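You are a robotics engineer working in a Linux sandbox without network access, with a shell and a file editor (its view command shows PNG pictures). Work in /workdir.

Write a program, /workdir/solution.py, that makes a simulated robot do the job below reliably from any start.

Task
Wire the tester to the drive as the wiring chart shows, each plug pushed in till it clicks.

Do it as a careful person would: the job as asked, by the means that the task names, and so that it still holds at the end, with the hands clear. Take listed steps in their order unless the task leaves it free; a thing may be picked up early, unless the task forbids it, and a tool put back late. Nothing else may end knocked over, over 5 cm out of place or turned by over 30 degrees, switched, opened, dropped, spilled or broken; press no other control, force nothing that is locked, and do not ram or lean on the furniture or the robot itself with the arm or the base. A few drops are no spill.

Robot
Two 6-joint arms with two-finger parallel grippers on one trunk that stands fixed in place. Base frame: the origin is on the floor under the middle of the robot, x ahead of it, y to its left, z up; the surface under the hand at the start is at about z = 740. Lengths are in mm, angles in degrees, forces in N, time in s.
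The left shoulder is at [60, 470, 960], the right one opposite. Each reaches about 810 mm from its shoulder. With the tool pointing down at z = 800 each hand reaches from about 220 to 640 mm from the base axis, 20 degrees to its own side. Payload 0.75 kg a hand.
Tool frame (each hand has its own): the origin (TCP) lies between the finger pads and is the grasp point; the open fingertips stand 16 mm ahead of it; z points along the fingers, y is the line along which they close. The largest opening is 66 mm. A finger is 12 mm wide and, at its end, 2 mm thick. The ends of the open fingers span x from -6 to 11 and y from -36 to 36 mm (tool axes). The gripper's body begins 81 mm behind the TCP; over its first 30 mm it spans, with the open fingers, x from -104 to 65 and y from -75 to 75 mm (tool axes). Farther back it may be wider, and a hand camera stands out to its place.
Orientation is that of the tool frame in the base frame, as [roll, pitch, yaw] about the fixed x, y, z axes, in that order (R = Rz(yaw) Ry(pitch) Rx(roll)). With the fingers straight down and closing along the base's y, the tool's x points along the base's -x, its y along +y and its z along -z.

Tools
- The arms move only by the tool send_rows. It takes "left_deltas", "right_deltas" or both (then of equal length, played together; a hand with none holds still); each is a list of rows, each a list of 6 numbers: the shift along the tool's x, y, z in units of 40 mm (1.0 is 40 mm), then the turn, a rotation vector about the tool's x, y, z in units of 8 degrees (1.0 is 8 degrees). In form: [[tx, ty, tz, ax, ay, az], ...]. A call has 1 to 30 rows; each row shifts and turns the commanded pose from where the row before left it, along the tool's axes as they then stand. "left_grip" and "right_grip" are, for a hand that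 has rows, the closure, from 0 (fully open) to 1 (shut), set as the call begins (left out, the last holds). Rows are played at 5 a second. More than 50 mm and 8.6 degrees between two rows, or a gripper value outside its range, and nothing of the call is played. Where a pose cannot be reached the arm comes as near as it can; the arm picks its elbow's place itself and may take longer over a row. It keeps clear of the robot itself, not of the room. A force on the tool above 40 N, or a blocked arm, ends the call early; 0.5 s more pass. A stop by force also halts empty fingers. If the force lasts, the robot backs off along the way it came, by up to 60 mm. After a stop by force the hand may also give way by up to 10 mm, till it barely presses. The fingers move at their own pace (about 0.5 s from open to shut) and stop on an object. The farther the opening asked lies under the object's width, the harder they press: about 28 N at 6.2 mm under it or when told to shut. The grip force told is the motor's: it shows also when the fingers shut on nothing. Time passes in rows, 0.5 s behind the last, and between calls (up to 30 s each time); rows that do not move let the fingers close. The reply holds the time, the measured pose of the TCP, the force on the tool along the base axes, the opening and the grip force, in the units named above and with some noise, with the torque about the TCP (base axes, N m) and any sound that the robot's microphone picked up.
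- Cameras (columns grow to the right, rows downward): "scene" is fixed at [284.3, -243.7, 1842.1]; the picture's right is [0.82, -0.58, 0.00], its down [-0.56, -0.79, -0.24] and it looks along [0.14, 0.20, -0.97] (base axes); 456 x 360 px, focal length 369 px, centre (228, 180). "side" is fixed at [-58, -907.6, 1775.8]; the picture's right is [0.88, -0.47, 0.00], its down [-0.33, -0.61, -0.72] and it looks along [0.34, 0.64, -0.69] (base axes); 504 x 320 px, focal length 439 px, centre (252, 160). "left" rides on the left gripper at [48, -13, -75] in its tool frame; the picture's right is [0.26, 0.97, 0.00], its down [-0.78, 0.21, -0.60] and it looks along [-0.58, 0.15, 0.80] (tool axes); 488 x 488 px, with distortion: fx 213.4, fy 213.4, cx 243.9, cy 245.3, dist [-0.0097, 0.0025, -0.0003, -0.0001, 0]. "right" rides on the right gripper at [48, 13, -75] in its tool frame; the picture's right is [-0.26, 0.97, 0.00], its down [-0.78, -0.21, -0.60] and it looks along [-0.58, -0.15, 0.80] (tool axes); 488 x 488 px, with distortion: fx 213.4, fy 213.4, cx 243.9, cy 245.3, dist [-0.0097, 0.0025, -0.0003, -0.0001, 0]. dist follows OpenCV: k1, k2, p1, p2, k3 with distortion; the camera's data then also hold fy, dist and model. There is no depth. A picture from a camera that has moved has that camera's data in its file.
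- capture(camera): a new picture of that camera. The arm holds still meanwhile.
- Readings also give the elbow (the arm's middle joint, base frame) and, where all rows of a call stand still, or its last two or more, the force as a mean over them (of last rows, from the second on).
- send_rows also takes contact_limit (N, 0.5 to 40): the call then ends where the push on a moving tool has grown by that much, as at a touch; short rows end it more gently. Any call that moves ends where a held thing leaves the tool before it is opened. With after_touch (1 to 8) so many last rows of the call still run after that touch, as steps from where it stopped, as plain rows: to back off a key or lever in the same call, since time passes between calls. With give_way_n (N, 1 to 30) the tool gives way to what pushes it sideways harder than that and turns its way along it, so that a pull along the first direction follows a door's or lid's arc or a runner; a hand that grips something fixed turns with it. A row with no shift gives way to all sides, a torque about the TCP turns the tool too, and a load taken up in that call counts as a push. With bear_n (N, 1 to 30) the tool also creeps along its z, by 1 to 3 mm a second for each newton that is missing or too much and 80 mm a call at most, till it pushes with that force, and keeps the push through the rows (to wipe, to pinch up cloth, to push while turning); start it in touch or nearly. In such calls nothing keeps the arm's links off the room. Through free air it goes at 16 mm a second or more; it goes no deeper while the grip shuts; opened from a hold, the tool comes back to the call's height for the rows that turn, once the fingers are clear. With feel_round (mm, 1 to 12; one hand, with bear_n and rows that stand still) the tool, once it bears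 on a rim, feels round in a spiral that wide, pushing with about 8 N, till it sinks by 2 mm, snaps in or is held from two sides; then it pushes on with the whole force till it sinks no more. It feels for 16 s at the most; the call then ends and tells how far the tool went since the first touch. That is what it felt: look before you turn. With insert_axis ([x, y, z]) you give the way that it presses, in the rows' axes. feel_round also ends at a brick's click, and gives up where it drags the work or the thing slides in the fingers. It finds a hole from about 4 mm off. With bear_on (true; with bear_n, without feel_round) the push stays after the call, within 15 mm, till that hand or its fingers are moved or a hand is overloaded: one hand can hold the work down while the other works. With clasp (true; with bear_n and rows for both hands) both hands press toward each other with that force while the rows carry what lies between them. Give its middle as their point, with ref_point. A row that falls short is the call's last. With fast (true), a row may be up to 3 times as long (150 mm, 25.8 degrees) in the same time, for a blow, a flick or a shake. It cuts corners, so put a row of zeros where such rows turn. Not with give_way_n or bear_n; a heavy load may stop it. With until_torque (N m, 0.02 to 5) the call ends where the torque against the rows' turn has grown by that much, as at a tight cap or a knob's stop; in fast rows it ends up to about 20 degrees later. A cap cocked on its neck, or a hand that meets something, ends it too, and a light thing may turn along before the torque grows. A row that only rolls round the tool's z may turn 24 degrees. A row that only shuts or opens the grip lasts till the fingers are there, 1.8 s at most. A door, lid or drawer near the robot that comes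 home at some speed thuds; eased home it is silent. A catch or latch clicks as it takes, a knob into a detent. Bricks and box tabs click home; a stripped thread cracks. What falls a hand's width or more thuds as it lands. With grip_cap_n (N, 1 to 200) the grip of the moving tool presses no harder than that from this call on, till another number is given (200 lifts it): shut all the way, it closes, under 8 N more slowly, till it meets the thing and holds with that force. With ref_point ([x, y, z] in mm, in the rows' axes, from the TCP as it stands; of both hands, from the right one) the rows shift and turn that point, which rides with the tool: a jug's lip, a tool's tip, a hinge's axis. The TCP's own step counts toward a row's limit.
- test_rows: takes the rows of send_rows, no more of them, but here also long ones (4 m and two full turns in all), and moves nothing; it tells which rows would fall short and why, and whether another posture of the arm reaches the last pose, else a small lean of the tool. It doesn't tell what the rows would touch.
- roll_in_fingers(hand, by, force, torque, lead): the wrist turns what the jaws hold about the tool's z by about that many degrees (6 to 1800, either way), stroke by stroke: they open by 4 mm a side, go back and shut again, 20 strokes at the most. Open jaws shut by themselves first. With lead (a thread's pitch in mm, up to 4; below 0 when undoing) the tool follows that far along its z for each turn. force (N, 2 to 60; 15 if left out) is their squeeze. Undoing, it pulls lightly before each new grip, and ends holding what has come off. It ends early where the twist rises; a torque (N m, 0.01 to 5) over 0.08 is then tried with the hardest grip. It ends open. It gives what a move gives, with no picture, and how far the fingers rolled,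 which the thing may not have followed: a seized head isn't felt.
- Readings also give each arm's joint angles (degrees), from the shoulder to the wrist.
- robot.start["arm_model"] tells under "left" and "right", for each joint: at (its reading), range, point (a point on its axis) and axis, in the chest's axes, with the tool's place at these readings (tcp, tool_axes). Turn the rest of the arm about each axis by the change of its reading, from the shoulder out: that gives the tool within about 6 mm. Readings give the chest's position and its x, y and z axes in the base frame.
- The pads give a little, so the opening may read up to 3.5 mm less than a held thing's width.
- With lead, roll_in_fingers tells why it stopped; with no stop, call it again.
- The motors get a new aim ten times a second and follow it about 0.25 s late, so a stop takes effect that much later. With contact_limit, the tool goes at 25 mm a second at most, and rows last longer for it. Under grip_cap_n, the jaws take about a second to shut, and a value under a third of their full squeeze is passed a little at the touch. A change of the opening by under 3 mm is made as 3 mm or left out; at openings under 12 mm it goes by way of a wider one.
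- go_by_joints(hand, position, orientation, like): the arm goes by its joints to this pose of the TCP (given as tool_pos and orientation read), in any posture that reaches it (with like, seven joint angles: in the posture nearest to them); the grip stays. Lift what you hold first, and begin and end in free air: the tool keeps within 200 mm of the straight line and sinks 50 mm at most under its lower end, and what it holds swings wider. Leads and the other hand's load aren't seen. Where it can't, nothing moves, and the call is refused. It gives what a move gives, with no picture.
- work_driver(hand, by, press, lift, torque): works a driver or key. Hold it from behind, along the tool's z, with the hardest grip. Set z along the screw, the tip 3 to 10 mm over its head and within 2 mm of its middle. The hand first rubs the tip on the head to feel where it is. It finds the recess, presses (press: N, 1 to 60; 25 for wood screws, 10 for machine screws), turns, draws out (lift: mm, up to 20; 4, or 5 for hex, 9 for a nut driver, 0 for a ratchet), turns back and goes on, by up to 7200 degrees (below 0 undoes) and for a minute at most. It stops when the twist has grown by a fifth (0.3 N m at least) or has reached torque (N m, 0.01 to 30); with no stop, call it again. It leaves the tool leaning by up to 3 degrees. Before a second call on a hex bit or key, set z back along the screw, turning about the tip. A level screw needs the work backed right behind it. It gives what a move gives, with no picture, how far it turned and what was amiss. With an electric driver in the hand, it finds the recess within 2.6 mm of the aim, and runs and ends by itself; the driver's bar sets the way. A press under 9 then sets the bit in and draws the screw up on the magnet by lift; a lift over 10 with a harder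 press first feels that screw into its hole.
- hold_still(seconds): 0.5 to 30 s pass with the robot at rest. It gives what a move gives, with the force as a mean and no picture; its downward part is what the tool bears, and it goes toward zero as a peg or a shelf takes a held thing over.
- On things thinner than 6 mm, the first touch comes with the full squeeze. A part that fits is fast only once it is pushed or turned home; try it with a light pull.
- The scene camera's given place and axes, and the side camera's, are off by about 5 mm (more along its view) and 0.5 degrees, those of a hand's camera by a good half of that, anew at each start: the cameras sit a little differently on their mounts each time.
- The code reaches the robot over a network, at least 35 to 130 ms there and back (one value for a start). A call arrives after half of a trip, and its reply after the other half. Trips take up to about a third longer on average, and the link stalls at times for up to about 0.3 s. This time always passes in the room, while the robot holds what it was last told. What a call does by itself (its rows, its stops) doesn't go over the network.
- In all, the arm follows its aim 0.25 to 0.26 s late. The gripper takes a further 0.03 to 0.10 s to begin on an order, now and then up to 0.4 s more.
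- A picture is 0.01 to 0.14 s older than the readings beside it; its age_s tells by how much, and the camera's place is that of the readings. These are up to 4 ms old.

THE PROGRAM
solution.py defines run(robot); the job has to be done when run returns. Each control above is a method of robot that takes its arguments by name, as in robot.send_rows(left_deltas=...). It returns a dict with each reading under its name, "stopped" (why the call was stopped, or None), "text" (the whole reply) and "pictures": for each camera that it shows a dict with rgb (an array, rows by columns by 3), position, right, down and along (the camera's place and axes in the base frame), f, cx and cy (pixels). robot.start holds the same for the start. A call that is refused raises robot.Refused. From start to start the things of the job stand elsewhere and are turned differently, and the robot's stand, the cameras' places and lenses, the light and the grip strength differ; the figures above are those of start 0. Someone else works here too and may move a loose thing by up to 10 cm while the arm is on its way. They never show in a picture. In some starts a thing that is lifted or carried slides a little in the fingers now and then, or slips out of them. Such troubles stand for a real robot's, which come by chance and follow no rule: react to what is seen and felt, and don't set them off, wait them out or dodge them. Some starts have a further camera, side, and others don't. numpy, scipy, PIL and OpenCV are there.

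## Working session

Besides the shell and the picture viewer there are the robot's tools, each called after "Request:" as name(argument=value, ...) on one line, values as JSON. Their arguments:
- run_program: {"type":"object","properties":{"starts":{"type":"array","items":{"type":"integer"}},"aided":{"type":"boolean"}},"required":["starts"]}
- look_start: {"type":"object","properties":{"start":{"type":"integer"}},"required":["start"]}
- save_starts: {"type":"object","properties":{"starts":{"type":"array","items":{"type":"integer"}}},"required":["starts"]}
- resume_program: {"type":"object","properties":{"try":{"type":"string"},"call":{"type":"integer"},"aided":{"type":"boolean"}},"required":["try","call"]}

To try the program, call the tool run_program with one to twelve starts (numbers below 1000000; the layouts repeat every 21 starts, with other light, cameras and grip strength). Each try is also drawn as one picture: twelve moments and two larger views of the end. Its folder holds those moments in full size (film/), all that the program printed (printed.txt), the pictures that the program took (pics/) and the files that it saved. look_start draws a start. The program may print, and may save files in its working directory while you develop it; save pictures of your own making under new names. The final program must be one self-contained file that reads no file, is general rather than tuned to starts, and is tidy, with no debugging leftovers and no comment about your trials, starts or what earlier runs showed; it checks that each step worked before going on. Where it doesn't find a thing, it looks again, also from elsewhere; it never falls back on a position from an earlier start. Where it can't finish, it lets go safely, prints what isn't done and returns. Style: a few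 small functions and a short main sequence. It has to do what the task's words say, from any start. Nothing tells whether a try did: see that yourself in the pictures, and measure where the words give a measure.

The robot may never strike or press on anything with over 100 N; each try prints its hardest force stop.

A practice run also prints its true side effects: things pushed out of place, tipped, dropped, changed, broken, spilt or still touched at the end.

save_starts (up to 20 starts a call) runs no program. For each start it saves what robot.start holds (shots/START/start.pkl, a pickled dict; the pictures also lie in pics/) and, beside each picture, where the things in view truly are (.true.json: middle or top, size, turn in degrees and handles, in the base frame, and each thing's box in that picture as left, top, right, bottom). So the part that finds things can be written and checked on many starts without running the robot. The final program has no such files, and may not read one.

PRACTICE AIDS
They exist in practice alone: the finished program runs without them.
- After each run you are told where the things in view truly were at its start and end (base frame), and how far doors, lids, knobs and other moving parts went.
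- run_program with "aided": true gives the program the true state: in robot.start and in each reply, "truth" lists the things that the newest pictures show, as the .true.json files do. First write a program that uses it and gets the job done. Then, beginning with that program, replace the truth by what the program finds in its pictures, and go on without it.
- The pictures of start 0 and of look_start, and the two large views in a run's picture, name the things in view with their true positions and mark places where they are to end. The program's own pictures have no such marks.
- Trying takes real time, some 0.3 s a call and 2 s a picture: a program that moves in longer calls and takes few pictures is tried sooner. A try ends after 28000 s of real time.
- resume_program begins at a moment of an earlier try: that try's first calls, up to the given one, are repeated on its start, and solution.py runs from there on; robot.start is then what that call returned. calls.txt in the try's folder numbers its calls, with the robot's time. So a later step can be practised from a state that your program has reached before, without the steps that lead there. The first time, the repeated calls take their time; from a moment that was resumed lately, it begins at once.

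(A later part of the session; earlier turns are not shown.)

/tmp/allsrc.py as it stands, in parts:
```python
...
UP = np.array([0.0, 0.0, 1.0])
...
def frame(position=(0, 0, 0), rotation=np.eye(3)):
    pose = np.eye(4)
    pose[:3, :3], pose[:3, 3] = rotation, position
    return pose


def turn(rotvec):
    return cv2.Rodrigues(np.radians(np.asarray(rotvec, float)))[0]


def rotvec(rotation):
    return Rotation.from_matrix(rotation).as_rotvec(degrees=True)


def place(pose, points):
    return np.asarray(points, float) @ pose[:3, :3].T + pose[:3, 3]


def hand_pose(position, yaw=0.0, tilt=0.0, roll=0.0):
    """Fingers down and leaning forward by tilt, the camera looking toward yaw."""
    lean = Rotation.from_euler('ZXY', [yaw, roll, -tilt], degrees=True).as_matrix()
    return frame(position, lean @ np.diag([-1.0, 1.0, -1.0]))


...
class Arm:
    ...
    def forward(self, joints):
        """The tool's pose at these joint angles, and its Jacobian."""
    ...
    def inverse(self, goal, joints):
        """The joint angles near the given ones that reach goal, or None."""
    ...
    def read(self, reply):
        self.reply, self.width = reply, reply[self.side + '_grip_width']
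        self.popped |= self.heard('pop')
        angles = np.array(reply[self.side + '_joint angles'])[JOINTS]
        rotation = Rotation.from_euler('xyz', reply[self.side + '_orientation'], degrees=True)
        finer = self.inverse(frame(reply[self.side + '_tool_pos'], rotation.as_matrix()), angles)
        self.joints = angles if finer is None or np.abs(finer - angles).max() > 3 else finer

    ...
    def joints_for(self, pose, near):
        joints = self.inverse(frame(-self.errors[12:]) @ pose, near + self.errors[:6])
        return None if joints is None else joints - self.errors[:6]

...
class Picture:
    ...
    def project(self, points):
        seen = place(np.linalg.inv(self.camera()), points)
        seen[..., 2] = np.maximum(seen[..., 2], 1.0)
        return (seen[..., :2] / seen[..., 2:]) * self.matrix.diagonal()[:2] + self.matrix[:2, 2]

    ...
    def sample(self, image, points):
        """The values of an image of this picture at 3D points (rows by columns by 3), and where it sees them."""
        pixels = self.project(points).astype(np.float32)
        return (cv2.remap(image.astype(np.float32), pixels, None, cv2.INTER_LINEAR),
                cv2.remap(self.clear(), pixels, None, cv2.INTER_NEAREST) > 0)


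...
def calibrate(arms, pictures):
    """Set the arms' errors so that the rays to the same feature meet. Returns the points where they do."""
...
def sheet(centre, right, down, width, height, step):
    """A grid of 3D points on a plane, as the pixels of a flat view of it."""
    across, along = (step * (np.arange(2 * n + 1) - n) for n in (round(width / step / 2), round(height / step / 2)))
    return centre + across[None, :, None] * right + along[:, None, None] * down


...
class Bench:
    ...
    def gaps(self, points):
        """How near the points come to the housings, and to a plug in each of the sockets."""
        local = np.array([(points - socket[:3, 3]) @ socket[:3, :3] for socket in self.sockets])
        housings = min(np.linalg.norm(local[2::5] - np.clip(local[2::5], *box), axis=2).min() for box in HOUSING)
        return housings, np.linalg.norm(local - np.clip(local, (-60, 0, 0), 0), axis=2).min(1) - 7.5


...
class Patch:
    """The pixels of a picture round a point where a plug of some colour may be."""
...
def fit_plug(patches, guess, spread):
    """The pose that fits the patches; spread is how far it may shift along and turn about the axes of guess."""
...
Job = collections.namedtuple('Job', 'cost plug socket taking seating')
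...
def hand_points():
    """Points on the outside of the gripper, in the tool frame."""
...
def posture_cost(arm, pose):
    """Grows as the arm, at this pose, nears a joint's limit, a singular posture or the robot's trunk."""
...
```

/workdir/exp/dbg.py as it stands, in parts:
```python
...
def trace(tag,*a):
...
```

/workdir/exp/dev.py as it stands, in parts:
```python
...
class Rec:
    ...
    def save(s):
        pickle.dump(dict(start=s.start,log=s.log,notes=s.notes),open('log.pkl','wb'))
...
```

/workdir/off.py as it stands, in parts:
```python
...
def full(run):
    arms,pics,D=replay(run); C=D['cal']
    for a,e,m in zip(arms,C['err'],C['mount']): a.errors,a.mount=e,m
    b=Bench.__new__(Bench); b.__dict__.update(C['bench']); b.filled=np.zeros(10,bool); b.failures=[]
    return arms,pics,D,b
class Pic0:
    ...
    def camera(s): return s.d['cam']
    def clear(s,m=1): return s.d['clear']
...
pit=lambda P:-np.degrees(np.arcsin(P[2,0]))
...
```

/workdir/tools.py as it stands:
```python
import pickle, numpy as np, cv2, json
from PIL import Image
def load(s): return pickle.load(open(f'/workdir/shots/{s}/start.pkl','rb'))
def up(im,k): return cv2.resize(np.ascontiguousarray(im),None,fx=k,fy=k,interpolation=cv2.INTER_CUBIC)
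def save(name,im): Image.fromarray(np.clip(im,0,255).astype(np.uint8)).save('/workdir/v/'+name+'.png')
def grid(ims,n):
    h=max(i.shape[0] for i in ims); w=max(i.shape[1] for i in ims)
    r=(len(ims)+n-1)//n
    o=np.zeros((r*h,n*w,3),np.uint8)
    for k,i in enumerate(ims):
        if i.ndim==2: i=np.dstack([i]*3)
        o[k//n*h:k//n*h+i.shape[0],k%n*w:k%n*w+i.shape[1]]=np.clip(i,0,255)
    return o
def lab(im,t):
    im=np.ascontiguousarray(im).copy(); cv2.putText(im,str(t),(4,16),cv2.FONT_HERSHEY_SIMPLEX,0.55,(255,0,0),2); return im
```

View /workdir/v/a.png

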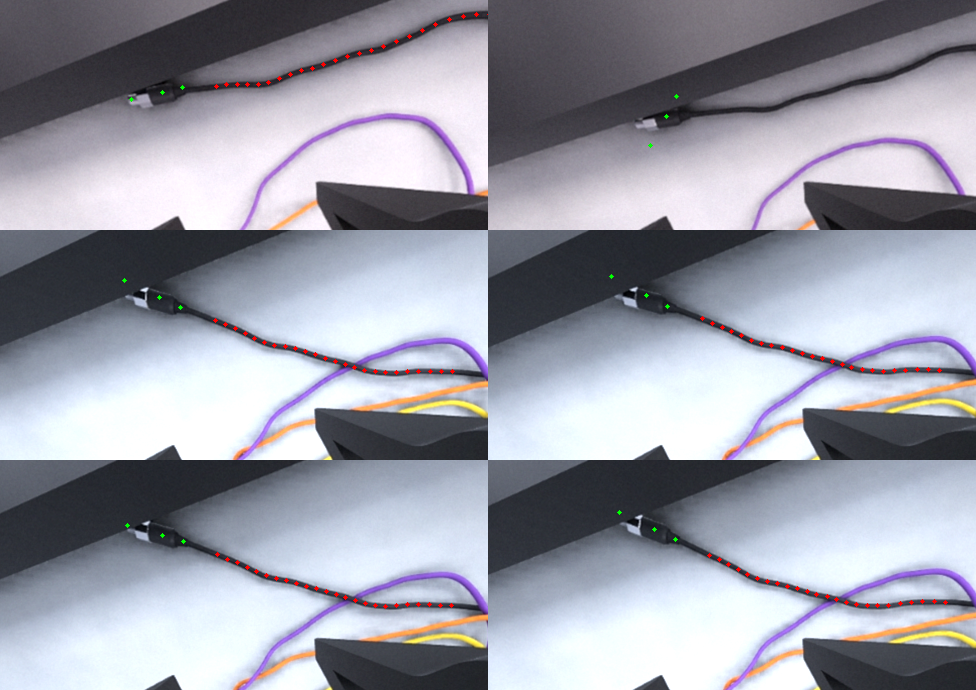

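```bash
cd /workdir && cat > /tmp/a.py <<'E'
from off import *
np.set_printoptions(precision=1)
arms,pics,D,b=full('022_start12')
def pc(a,P):
    j=a.joints_for(P,a.zero+[0,0,0,0,-30,0]); return (round(float(posture_cost(a,P)),1),None if j is None else int(j[2]))
for x in (496,546):
  for off,tilt in (((0,0,100),15),((-10,0,90),20),((-15,0,85),25)):
    print(x,off,tilt,[ (y,*[pc(a,hand_pose(np.array([x,y,784])+off,-a.sign*25,tilt)) for a in arms if a.sign*y>-80]) for y in (112,28,-22,-72,-412)])
S={}
for s in range(21):
    try:
        T=json.load(open(glob.glob(f'shots/{s}/pics/*scene.true.json')[0])); S[s]=[k for k in T if k!='things']
    except Exception as e: pass
print(S[0])
E
./py /tmp/a.py
```

```text
496 (0, 0, 100) 15 [(112, (0.3, 69)), (28, (0.8, 41), (inf, None)), (-22, (inf, None), (0.9, 38)), (-72, (inf, None), (0.4, 59)), (-412, (0.2, 106))]
496 (-10, 0, 90) 20 [(112, (0.2, 79)), (28, (0.4, 55), (4.2, 23)), (-22, (1.9, 29), (0.4, 54)), (-72, (inf, None), (0.3, 70)), (-412, (0.2, 114))]
496 (-15, 0, 85) 25 [(112, (0.2, 86)), (28, (0.3, 64), (0.8, 42)), (-22, (0.7, 45), (0.3, 63)), (-72, (inf, None), (0.2, 77)), (-412, (0.4, 119))]
546 (0, 0, 100) 15 [(112, (0.5, 53)), (28, (inf, None), (inf, None)), (-22, (inf, None), (inf, None)), (-72, (inf, None), (1.0, 37)), (-412, (0.2, 93))]
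546 (-10, 0, 90) 20 [(112, (0.3, 65)), (28, (1.3, 33), (inf, None)), (-22, (inf, None), (1.9, 29)), (-72, (inf, None), (0.4, 54)), (-412, (0.2, 101))]
546 (-15, 0, 85) 25 [(112, (0.3, 73)), (28, (0.6, 48), (inf, None)), (-22, (inf, None), (0.6, 46)), (-72, (inf, None), (0.3, 64)), (-412, (0.3, 107))]
['time_s']
```

```bash
cd /workdir && cat > /tmp/a.py <<'E'
from off import *
np.set_printoptions(precision=2)
for s in (37,12,29):
    arms,pics,D,b=full(f'022_start{s}')
    for a in arms:
        R=[]
        for p in pics:
            if p.arm is not a: continue
            d=D['log'][p.call][2]['pictures'][a.side]
            giv=frame(d['position'],np.transpose([d[k] for k in ('right','down','along')])); mine=a.forward(p.joints)[0]@a.mount
            E=np.linalg.inv(mine)@giv
            prev=D['log'][p.call-1]; rows=[k for k in prev[1].values() if isinstance(k,list)][0]; rest=sum(not any(r) for r in rows)
            R.append([*(giv-mine)[:3,3],*rotvec(turn(rotvec(E[:3,:3]))),rest,d.get('age_s',0)])
        R=np.array(R); print(s,a.side,len(R),'mean',R.mean(0),'sd',R.std(0))
print(d['position'],d['right'],D['log'][pics[5].call][2]['text'],D['log'][pics[5].call][2]['taken'])
arms,pics,D,b=full('022_start12')
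def pc(a,P):
    j=a.joints_for(P,a.zero+[0,0,0,0,-30,0]); return (round(float(posture_cost(a,P)),1),None if j is None else int(j[2]))
p=[p for p in pics if p.arm is arms[0]][0]
for x in (496,546):
  for off,tilt,roll in (((5,0,105),12,-15),((5,0,105),12,15),((0,20,100),14,-20)):
    print(x,off,tilt,roll,[ (y,pc(arms[0],hand_pose(np.array([x,y,784])+off,0,tilt,roll))) for y in (212,112,62,12)])
    P=hand_pose(np.array([x,112,784])+off,0,tilt,roll); p.joints=arms[0].joints_for(P,arms[0].zero+[0,0,0,0,-30,0]); p.width=66
    if p.joints is not None:
        px=p.project(np.array([[x-40,112+42-42*k,784] for k in range(5)])).astype(int); print('   ',px.tolist(),p.camera()[:3,3]-[x,112,784])
E
./py /tmp/a.py
```

```text
37 left 118 mean [-0.21  0.24  0.15  0.02 -0.03 -0.    3.    0.04] sd [0.25 0.28 0.2  0.04 0.03 0.04 0.   0.01]
37 right 153 mean [-0.02  0.23 -0.06 -0.03 -0.05  0.01  3.    0.04] sd [0.23 0.17 0.15 0.03 0.03 0.03 0.   0.01]
12 left 78 mean [ 0.1  -0.03 -0.05 -0.01 -0.03  0.04  3.    0.03] sd [0.37 0.49 0.21 0.03 0.05 0.04 0.   0.01]
12 right 107 mean [-0.04 -0.27 -0.05 -0.06  0.04 -0.    3.    0.04] sd [0.19 0.19 0.16 0.04 0.04 0.03 0.   0.01]
29 left 66 mean [-0.14  0.05 -0.09 -0.03 -0.06 -0.03  3.    0.04] sd [0.2  0.58 0.37 0.04 0.03 0.04 0.   0.01]
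29 right 112 mean [-0.02  0.03  0.05 -0.03 -0.02 -0.04  3.    0.03] sd [0.22 0.2  0.16 0.04 0.04 0.04 0.   0.01]
[ 470.1 -399.   984.8] [ 0.18  0.98 -0.08] taken 
496 (5, 0, 105) 12 -15 [(212, (0.2, 90)), (112, (0.2, 73)), (62, (0.3, 61)), (12, (0.7, 42))]
    [[377, 98], [312, 71], [248, 46], [185, 20], [123, -4]] [-57.37   5.82 170.02]
496 (5, 0, 105) 12 15 [(212, (0.2, 73)), (112, (0.7, 42)), (62, (inf, None)), (12, (inf, None))]
    [[289, 61], [224, 39], [142, 13], [37, -20], [-103, -66]] [-57.37 -27.47 164.22]
496 (0, 20, 100) 14 -20 [(212, (0.2, 98)), (112, (0.2, 84)), (62, (0.2, 74)), (12, (0.3, 61))]
    [[359, 97], [294, 69], [231, 41], [172, 15], [115, -9]] [-64.58  30.7  162.19]
546 (5, 0, 105) 12 -15 [(212, (0.2, 76)), (112, (0.4, 57)), (62, (0.8, 40)), (12, (inf, None))]
    [[377, 98], [312, 71], [248, 46], [185, 20], [123, -4]] [-57.37   5.82 170.02]
546 (5, 0, 105) 12 15 [(212, (0.4, 56)), (112, (inf, None)), (62, (inf, None)), (12, (inf, None))]
546 (0, 20, 100) 14 -20 [(212, (0.2, 85)), (112, (0.3, 70)), (62, (0.4, 58)), (12, (0.8, 41))]
    [[359, 97], [294, 69], [231, 41], [172, 15], [115, -9]] [-64.58  30.7  162.19]
```

```bash
cd /workdir && cat > /tmp/a.py <<'E'
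from off import *
np.set_printoptions(precision=2)
arms,pics,D,b=full('022_start12')
p=[p for p in pics if p.arm is arms[0]][0]; a=arms[0]; p.width=66; R=[]
for ox,oy,tilt,roll,yaw in itertools.product((0,10),(0,20,40),(5,10,14),(-15,-22,-30),(0,-15,-30)):
    off=(ox,oy,105); c=posture_cost(a,hand_pose(np.array([546,62,784])+off,yaw,tilt,roll)),posture_cost(a,hand_pose(np.array([496,12,784])+off,yaw,tilt,roll))
    if max(c)>0.7: continue
    P=hand_pose(np.array([546,112,784])+off,yaw,tilt,roll); p.joints=a.joints_for(P,a.zero+[0,0,0,0,-30,0])
    pts=np.array([[546-d,112+42-42*k,784] for k in range(5) for d in (10,50)]); px=p.project(pts)
    m=min(px.min(),488-px.max()); cl=p.clear(4); ok=all(cl[int(v),int(u)] for u,v in np.clip(px,0,487))
    b.sockets=[frame([546,154-42*k,784]) for k in range(10)]
    R.append((round(m),ok,ox,oy,tilt,roll,yaw,round(float(max(c)),2),(p.camera()[:3,3]-[546,112,784]).round().tolist(),round(b.gaps(place(P,hand_points()))[0])))
for r in sorted(R,reverse=True)[:6]: print(r)
# picture pose against last reply
for s in (12,29,37):
    arms,pics,D,b=full(f'022_start{s}'); S=[p for p in pics if p.call<D['cal']['calls']]
    n0=len(calibrate(arms,S))
    for p in S:
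        d=D['log'][p.call][2]['pictures'][p.arm.side]; giv=frame(d['position'],turn(rotvec(np.transpose([d[k] for k in ('right','down','along')]))))
        p.joints=p.arm.inverse(giv@np.linalg.inv(p.arm.mount),p.joints)
    print(s,n0,len(calibrate(arms,S)))
E
OMP_NUM_THREADS=1 ./py /tmp/a.py
```

```text
(91, True, 0, 40, 5, -30, -15, 0.53, [-45.0, 79.0, 172.0], 19)
(85, True, 0, 40, 5, -22, -15, 0.67, [-48.0, 70.0, 175.0], 20)
(82, True, 0, 40, 10, -30, -30, 0.66, [-40.0, 90.0, 168.0], 16)
(76, True, 10, 40, 5, -30, -15, 0.68, [-35.0, 79.0, 172.0], 11)
(74, True, 0, 40, 10, -22, -30, 0.69, [-45.0, 83.0, 171.0], 18)
(73, True, 0, 0, 10, -30, -15, 0.59, [-52.0, 38.0, 168.0], 20)
12 10793 10801
29 8132 8135
37 14570 14592
```

```bash
cd /workdir && cat > exp/bad.py <<'E'
import sys,re,glob
# print the jobs that did not go straight to a click
for run in sys.argv[1:]:
  for d in sorted(glob.glob(f'/workdir/runs/{run}*/trace.txt')):
    T=open(d).read(); print('==',d.split('/')[3])
    for j in re.split(r'\n(?=JOB)',T)[1:]:
        relay=re.search(r"\) None at",j)
        if '!!' in j or 'push False' in j or 'short' in j or 'check' in j or 'no job' in j or ('push True' not in j and not (relay and 'grip w 1' in j)):
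            j=re.sub(r"'|true-est|loose \d+|JOB call |stopped in row \d+|\(the readings.*|; the commanded.*",'',j); j=re.sub(r'\n  touch[^\n]*','',j); j=re.sub(r' +',' ',j).replace('[ ','[').replace(' ]',']')
            j=re.sub(r'push True.*','push True',j); j=re.sub(r'(sight.*mouth (None|\[.*?\])).*',r'\1',j); j=re.sub(r'(hover.*\] \d\.\d\d) \[.*\] tilt',r'\1 t',j)
            print(j.replace('\n',' |').strip()[:900])
E
python3 exp/bad.py 022_start31 022_start39 022_start12 022_start29 022_start24 022_start30 022_start32
```

```text
== 022_start31
427 black s5 cost 2.4 (right, 13, -12) (right, 13, 0) at [242.1 -276.2 749.1] [-89.4 -0.]  | hover [-2. -0.5 0.] h7.4 [-89.1 -0.] 0.83 t 90 | hover [-2.8 0.1 0.] h7.4 [-89.5 -0.] 0.92 t 90 | grip w 13.7 32.9 hold [1.3 11.6 13.] y2.0 err [-2. -1.5 -0.1] | sight hold [0.8 -0.3 -0.5] y-0.3 0.89 mouth [0. 0.1 -0.5] | !! call 454 (right hand): the force on the tool passed its limit at 40 N  | push False 4:-0.6 6:3.4 8:4.5 10:5.2 12:5.5 14:5.9 16:6.2 18:6.7 20:8.2 22:11.6 24:11.4 [11.4 1. -2.1] [-40.9 -12.3 4.7] | sight hold [5.4 -1.5 -1.4] y-0.3 0.91 mouth [0. 0.4 -0.2] | push True
== 022_start39
413 black s5 cost 1.8 (right, 20, -12) (right, 20, 0) at [240.3 -372. 750.7] [-112.4 -0.]  | hover [1. -1.3 0.] h7.4 [-110.6 -0.] 0.64 t 90 | hover [0.5 -1.2 0.] h7.4 [-112.7 -0.] 0.84 t 90 | grip w 13.4 32.9 hold [0.6 12.5 20.] y-0.5 err [-0. -0.9 -0.8] | sight hold [0.2 0.1 -0.8] y0.9 0.85 mouth [0. 0.2 0.1] | push False 4:-1.6 6:-1.6 8:-1.5 [-1.5 0.7 -3.1] [-16.7 -2.3 7.5] | sight hold [0.1 0. -0.3] y0.9 0.86 mouth [0. 0.1 -0.] | push True
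545 black s2 cost 13.3 (left, 0, 36) None at [199.4 212.3 750.7] [81.2 -0.]  | hover [2.3 1.1 0.] h7.4 [81.2 -0.] 0.87 t 90 | hover [1.2 0.8 0.] h7.4 [81.2 -0.] 0.77 t 90 | grip w 12.6 33.2 hold [-1.3 14.7 -0.] y0.4 err [0.6 -1.4 0.3] | !! call 555 (left hand): the held thing left the tool
== 022_start12
323 orange s0 cost 2.3 (left, 13, -12) (left, 13, 0) at [485.8 87.4 751.8] [83.7 -0.]  | hover [-1.3 0.9 0.] h7.4 [83.5 -0.] 0.99 t 90 | hover [-0.5 1.6 -1.5] h5.9 [83.9 -0.5] 0.98 t 90 | grip w 13.6 23.9 hold [0.8 12.3 13.4] y-0.2 err [-0.2 0.7 -0.1] | sight hold [-1.2 0.5 -0.2] y0.6 0.80 mouth [-0. 0.4 -0.1] | push False 4:1.8 6:2.0 8:2.0 [2. -3.5 -0.8] [-24.3 -4.8 2.] | !! call 346 heard: pop | check 8 filled True there False [-2.7 0. -0.2] [0.0, 0.0]
588 orange s0 cost 2.4 (left, 20, -12) (left, 20, 0) at [502.3 176.7 751.8] [31.8 -0.]  | hover [-0.6 0.6 0.] h7.4 [32.5 -0.] 0.99 t 90 | hover [-0.2 0.8 -0.2] h7.2 [34.4 -2.3] 0.37 t 90
== 022_start29
183 yellow s3 cost 1.8 (right, 28, 0) (right, 28, 0) at [406.3 85. 749.2] [86.3 -0.]  | hover [-0.9 1.1 0.] h7.4 [85.7 -0.] 0.99 t 90 | hover [0.9 2.9 -2.4] h5.0 [86. -0.5] 0.98 t 90 | grip w 13.5 33.2 hold [-0.7 11.9 27.6] y0.5 err [0.5 -0.4 -0.8] | sight hold [0.5 -0.1 0.8] y0.3 0.96 mouth None | push False 4:-0.0 6:0.0 8:-0.0 [-0. 3.6 -0.1] [-16.9 -8.7 3.9] | sight hold [-0.1 0.1 0.4] y0.3 0.97 mouth None | push False 4:0.2 6:0.3 8:0.1 [0.1 2.3 -0.7] [-14.5 -4.8 3.7] | sight hold [-0. 0. 0.1] y0.4 0.97 mouth None | push True
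430 purple s4 cost 2.8 (right, 28, -12) (right, 28, 0) at [329.6 163.9 749.2] [86.1 -0.]
540 purple s4 cost 3.0 (right, 28, -12) (right, 28, 0) at [330.2 164.7 749.2] [85.8 -0.]
562 purple s4 cost 0.0 None None at [329.6 163.7 749.2] [86.1 -0.]  | lead 331 1.1228989164906797 (left, 0) [329.1 112.1 744.3] | drawn True 2.9
== 022_start24
146 yellow s3 cost 2.3 (left, 13, 0) (left, 13, -12) at [432.4 121.3 754.7] [128.8 -0.]
386 orange s6 cost 0.8 (right, 13, 0) (right, 13, 0) at [305.3 -370.2 754.7] [-99.2 -0.]  | hover [3.2 1.8 0.] h7.4 [-99.6 -0.] 0.99 t 90 | hover [1.5 0.9 -2.5] h4.9 [-99. -0.9] 0.99 t 90 | grip w 13.4 33.1 hold [-0.3 11.1 12.8] y-1.2 err [1.2 0.2 0.5] | sight hold [0.7 0.1 -0.5] y0.3 0.98 mouth None | push False 4:-0.5 6:-0.4 8:-0.4 [-0.4 0.3 -1.2] [-12.4 -0.5 5.] | sight hold [-0.1 0.2 -0.1] y0.3 0.98 mouth [-0. 0.1 0.1] | push True
444 black s2 cost 1.0 (left, 20, 0) (left, 20, 0) at [308.9 283.8 754.7] [84.6 -0.]  | hover [-0.3 2.8 0.] h7.4 [83.5 -0.] 0.85 t 90 | hover [-2.2 2.6 0.] h7.4 [83.6 -0.] 0.86 t 90 | grip w 13.4 33.3 hold [0.9 11.4 19.9] y-1.0 err [-0.9 1. 0.3] | sight hold [0.7 0.3 0.3] y-0.4 0.88 mouth [-0. 0.5 -0.2] | push False 4:-2.7 6:-2.6 8:-2.6 [-2.6 -2. -1.6] [-25.4 14.3 4.2] | sight hold [-0.2 0.3 0.1] y-0.3 0.88 mouth [-0. 0.1 0.1] | push True
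502 black s5 cost 2.6 (right, 20, -12) (right, 20, 0) at [239.9 -307.6 754.7] [-97.3 -0.]  | hover [5. 0.4 0.] h7.4 [-96.8 -0.] 0.74 t 90 | hover [2.6 0. 0.] h7.4 [-95.6 -0.] 0.81 t 90 | grip w 13.4 33.5 hold [-0.1 14. 20.4] y0.3 err [-0.2 0.3 0.5] | sight hold [1.2 0.2 -1.] y0.9 0.82 mouth None | push False [10.8 0.7 0.8] [-27.9 12.4 2.4] | sight hold [-0.5 0.2 -1.3] y0.7 0.81 mouth None | push False 4:-3.0 [-3. 1.9 -4.1] [-10. -0.6 3.9] | sight hold [-0.2 -0. -1.5] y0.6 0.82 mouth [-0. 0.4 -0.] | push False 4:-2.7 6:-2.6 8:-2.6 [-2.6 1.2 -2.1] [-16.1 -1.9 4.9] | sight hold [0. -0. -1.1] y0.4 0.83 mouth [-0. 0.3 0.2] | push True
574 yellow s3 cost 3.3 (left, 20, 0) (left, 20, -12) at [386.9 102. 754.7] [123.4 -0.]
== 022_start30
== 022_start32
453 orange s6 cost 3.4 (right, 13, -24) (right, 13, 0) at [229.7 -462.8 747.4] [-103.5 -0.]  | hover [0.9 1.5 0.] h7.4 [-104. -0.] 0.99 t 90 | hover [1.4 1.6 0.4] h7.8 [-104.2 0.6] 0.98 t 90 | grip w 13.3 33.2 hold [-0. 14.8 12.8] y-0.5 err [0.6 -0.1 0.2] | sight hold [0. 0.1 -0.6] y0.1 0.96 mouth None | push False 4:-0.7 6:-0.6 8:-0.6 [-0.6 0.9 -1.8] [-18. -3. 4.4] | sight hold [-0.1 0. -0.3] y0.1 0.96 mouth None | push True
511 black s2 cost 7.1 (left, 13, 24) (left, 13, -12) at [204.8 203.6 747.4] [94.7 -0.]  | hover [-0.7 1. 0.] h7.4 [94.3 -0.] 0.84 t 90 | hover [-0.7 1.2 0.] h7.4 [94.3 -0.] 0.63 t 90 | grip w 13.3 32.8 hold [-0.2 16.1 12.9] y-0.1 err [0.6 -0.5 1.6]
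```

```bash
cd /workdir && rm -f v/a.png; cat > /tmp/a.py <<'E'
from off import *
ims=[];tot=0;non=0
for s in (37,40,30,31,39,20,29,24,32,12):
    arms,pics,D,b=full(f'022_start{s}'); by={p.call+1:p for p in pics}; hs=[]
    for n in D['notes']:
        if n[1]=='job': job=Job(*n[2]); k=0; first=True
        if n[1]=='hover':
            k+=1
            if k==2 and b.leads[job.socket]!=2: hs.append((n[2][0,3],n[2][1,3],n[2][2,3]-b.table))
        if n[1]=='sight' and first:
            first=False; tot+=1
            if n[5] is None:
                non+=1; p=by[n[0]]; so=b.sockets[job.socket]
                f,se=p.sample(p.rgb,sheet(so[:3,3],-so[:3,1],-UP,110,60,0.5)); f[~se]*=[1,0.4,0.4]
                ims.append(lab(f.clip(0,255).astype(np.uint8),f'{s} s{job.socket} {job.seating[0][0]}{job.seating[1]},{job.seating[2]} hz{n[2][2,3]:.0f}'))
    hs=np.array(hs); print(s,'table %.1f'%b.table,'L',hs[hs[:,1]>-65,2].round(1),'R',hs[hs[:,1]<-65,2].round(1))
print(tot,non); save('a',grid(ims[:30],5))
E
OMP_NUM_THREADS=1 ./py /tmp/a.py
```

```text
37 table 740.7 L [8.1 7.5 8.4 9.2] R [5.7 6.2 5.9 6.4]
40 table 744.0 L [7.2 7.6 6.  6.1] R [5.  5.2 4.8 5.1]
30 table 741.3 L [6.7 6.9 6.5 7. ] R [6.2 8.  6.5 6.3 6.7]
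31 table 741.7 L [6.6 7.5 7.1 6.9] R [4.9 5.5 6.3 5.5]
39 table 743.3 L [6.9 7.3 6.6 6.4] R [6.1 7.1 5.8 5.7 5.7]
20 table 740.3 L [ 7.2  7.3  6.7 14.6  8.5] R [6.7 7.  7.3 6.8]
29 table 741.8 L [5.  6.8 6.8 5.1] R [7.9 7.5 7.4 7.9]
24 table 747.3 L [5.1 5.1 4.7 4.7] R [6.4 5.6 6.2 4.9]
32 table 740.0 L [6.5 7.1 7.1 7.4] R [6.9 6.5 5.7 7.8]
12 table 744.4 L [6.1 6.2 5.9 5.9 7.2 8. ] R [6.6 5.6 5.8 6.1 5. ]
101 27
```

View /workdir/v/a.png

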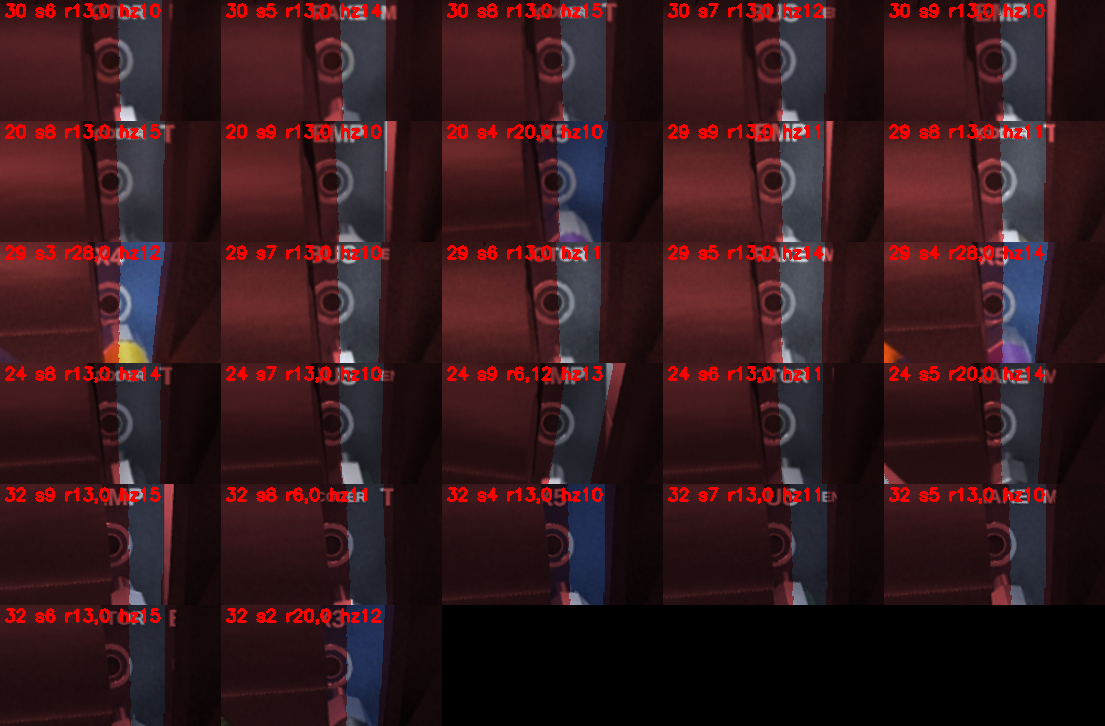

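```bash
cd /workdir && rm -f v/a.png; cat > /tmp/a.py <<'E'
from off import *
R=[]
for s in (37,40,30,31,39,20,29,24,32,12):
    arms,pics,D,b=full(f'022_start{s}'); by={p.call+1:p for p in pics}; hs={'left':[],'right':[]}; bl=[]
    for n in D['notes']:
        if n[1]=='job': job=Job(*n[2]); cur=[]
        if n[1]=='hover':
            cur.append(by[n[0]])
            if len(cur)==2 and n[3]>0.6:
                if b.leads[job.socket]!=2: hs[job.taking[0]].append(n[2][2,3]-b.table)
                else:
                    ps=[Patch(p,n[2][:3,3],b.colours[2]) for p in cur]; o=[]
                    for sp in ([3,3,1,0,2,5],[3,3,1,0,0.5,5],[3,3,0.3,0,0.3,5]):
                        P=fit_plug(ps,n[2],sp); o+=[P[2,3]-b.table,pit(P)]
                    bl.append((job.taking[0],n[2][0,3],o))
    for side,x,o in bl: m=np.median(hs[side]); R.append([x,7.4-m,o[0]-m,o[1],o[2]-m,o[3],o[4]-m,o[5]])
R=np.array(R); print(len(R),R.mean(0),R.std(0)); print(R[np.argsort(-abs(R[:,4]))[:5]])
arms,pics,D,b=full('022_start12')
for k in range(338,350):
    n,kw,r=D['log'][k]
    if n=='send_rows': print(k+1,r['time'],r['left_tool_pos'],r['left_grip_width'],r['left_ft_force'],len(kw['left_deltas']),[l for l in r['text'].split('\n') if 'heard' in l])
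ims=[p for p in pics if 300<p.call<380]
for p in (max([p for p in pics if p.call<323 and p.arm.side=='right' and abs(p.camera()[1,3]+365)<70],key=lambda p:p.call),min([p for p in pics if p.call>346 and p.arm.side=='right' and abs(p.camera()[1,3]+365)<70],key=lambda p:p.call)):
    print(p.call,[(t['name'],t['centre']) for t in p.truth if 'green' in t['name'] or 'orange' in t['name']])
sel=[min([p for p in pics if p.call>c and p.arm.side=='left' and abs(p.camera()[1,3]-75)<70],key=lambda p:p.call) for c in (305,346)]
save('a',grid([lab(p.rgb,p.call) for p in sel],2))
E
OMP_NUM_THREADS=1 ./py /tmp/a.py; grep JOB runs/022_start12/trace.txt | cut -c1-100 | sed "s/'//g" | head -8
```

```text
23 [265.58   0.78  -0.72  -1.19  -0.74  -0.11   0.28  -0.06] [55.69  0.7   1.15  1.55  1.17  0.33  0.53  0.18]
[[242.48   1.48  -2.97  -0.08  -2.98  -0.02  -0.05  -0.05]
 [255.97   0.15  -3.02  -1.8   -2.91  -0.19  -0.88  -0.12]
 [190.81   0.25  -1.84  -3.33  -2.09  -0.2   -0.08  -0.09]
 [368.36   0.5    1.73   3.45   2.07   1.22   1.77   0.67]
 [306.65   2.48  -1.78  -2.28  -1.95  -0.45   0.15  -0.33]]
339 616.3 [507.9, 147.6, 798.1] 13.6 [-16.4, -3.0, -0.1] 3 []
340 617.7 [510.1, 147.6, 798.3] 13.6 [-20.5, -3.2, 0.7] 4 []
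341 619.0 [510.4, 147.5, 798.4] 13.6 [-23.1, -3.3, 3.2] 4 []
342 620.4 [510.4, 147.5, 798.4] 13.6 [-23.3, -4.6, 2.6] 4 []
343 622.0 [510.2, 147.5, 798.1] 13.6 [-2.7, -12.8, 0.5] 5 []
344 623.7 [497.3, 155.2, 799.9] 13.6 [9.4, -19.2, -5.6] 6 []
345 629.9 [496.3, 154.2, 800.8] 19.7 [4.9, -15.5, -5.1] 4 []
346 632.0 [509.8, 189.8, 881.4] 23.5 [-0.2, 1.3, -4.8] 8 ['heard: pop']
347 633.3 [482.5, 190.6, 953.1] 23.5 [5.1, -3.7, -1.4] 3 []
348 636.1 [298.5, 423.7, 998.4] 66.1 [5.4, -2.2, 1.1] 11 []
349 638.0 [346.4, 352.5, 1007.3] 66.1 [-6.1, 3.3, -2.2] 7 []
321 [('orange lead', [469.0, -166.0, 754.0]), ('orange plug', [483.0, 92.0, 748.0]), ('orange plug', [527.0, -228.0, 785.0]), ('green lead', [419.0, -111.0, 756.0]), ('green plug', [527.0, 112.0, 785.0]), ('green plug', [526.0, -312.0, 785.0])]
356 [('orange lead', [432.0, -84.0, 753.0]), ('orange plug', [503.0, 176.0, 748.0]), ('orange plug', [527.0, -228.0, 785.0]), ('green lead', [474.0, -11.0, 763.0]), ('green plug', [526.0, 113.0, 786.0]), ('green plug', [475.0, -286.0, 748.0])]
JOB call 100 yellow s9 cost 1.1 (right, 13, 0) (right, 13, 0) at [ 467.9 -401.4  751.8] [-89.5  
JOB call 145 green s8 cost 0.7 (right, 13, 0) (right, 13, 0) at [ 379.  -288.   751.8] [-94.9  -
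JOB call 187 green s1 cost 0.8 (left, 20, 0) (left, 20, 0) at [417.7 229.9 751.8] [85.9 -0. ] lo
JOB call 233 orange s6 cost 0.6 (right, 13, 0) (right, 13, 0) at [ 447.8 -511.8  751.8] [-95.6  
JOB call 279 yellow s3 cost 1.4 (left, 20, 0) (left, 20, -12) at [446.4 186.  751.8] [92.2 -0. ]
JOB call 323 orange s0 cost 2.3 (left, 13, -12) (left, 13, 0) at [485.8  87.4 751.8] [83.7 -0. ]
JOB call 364 green s8 cost 1.1 (right, 20, 0) (right, 20, 0) at [ 476.6 -281.   751.8] [-36.4  -
JOB call 409 black s5 cost 0.9 (right, 13, 0) (right, 13, 0) at [ 335.1 -473.9  751.8] [-84.7  -
```

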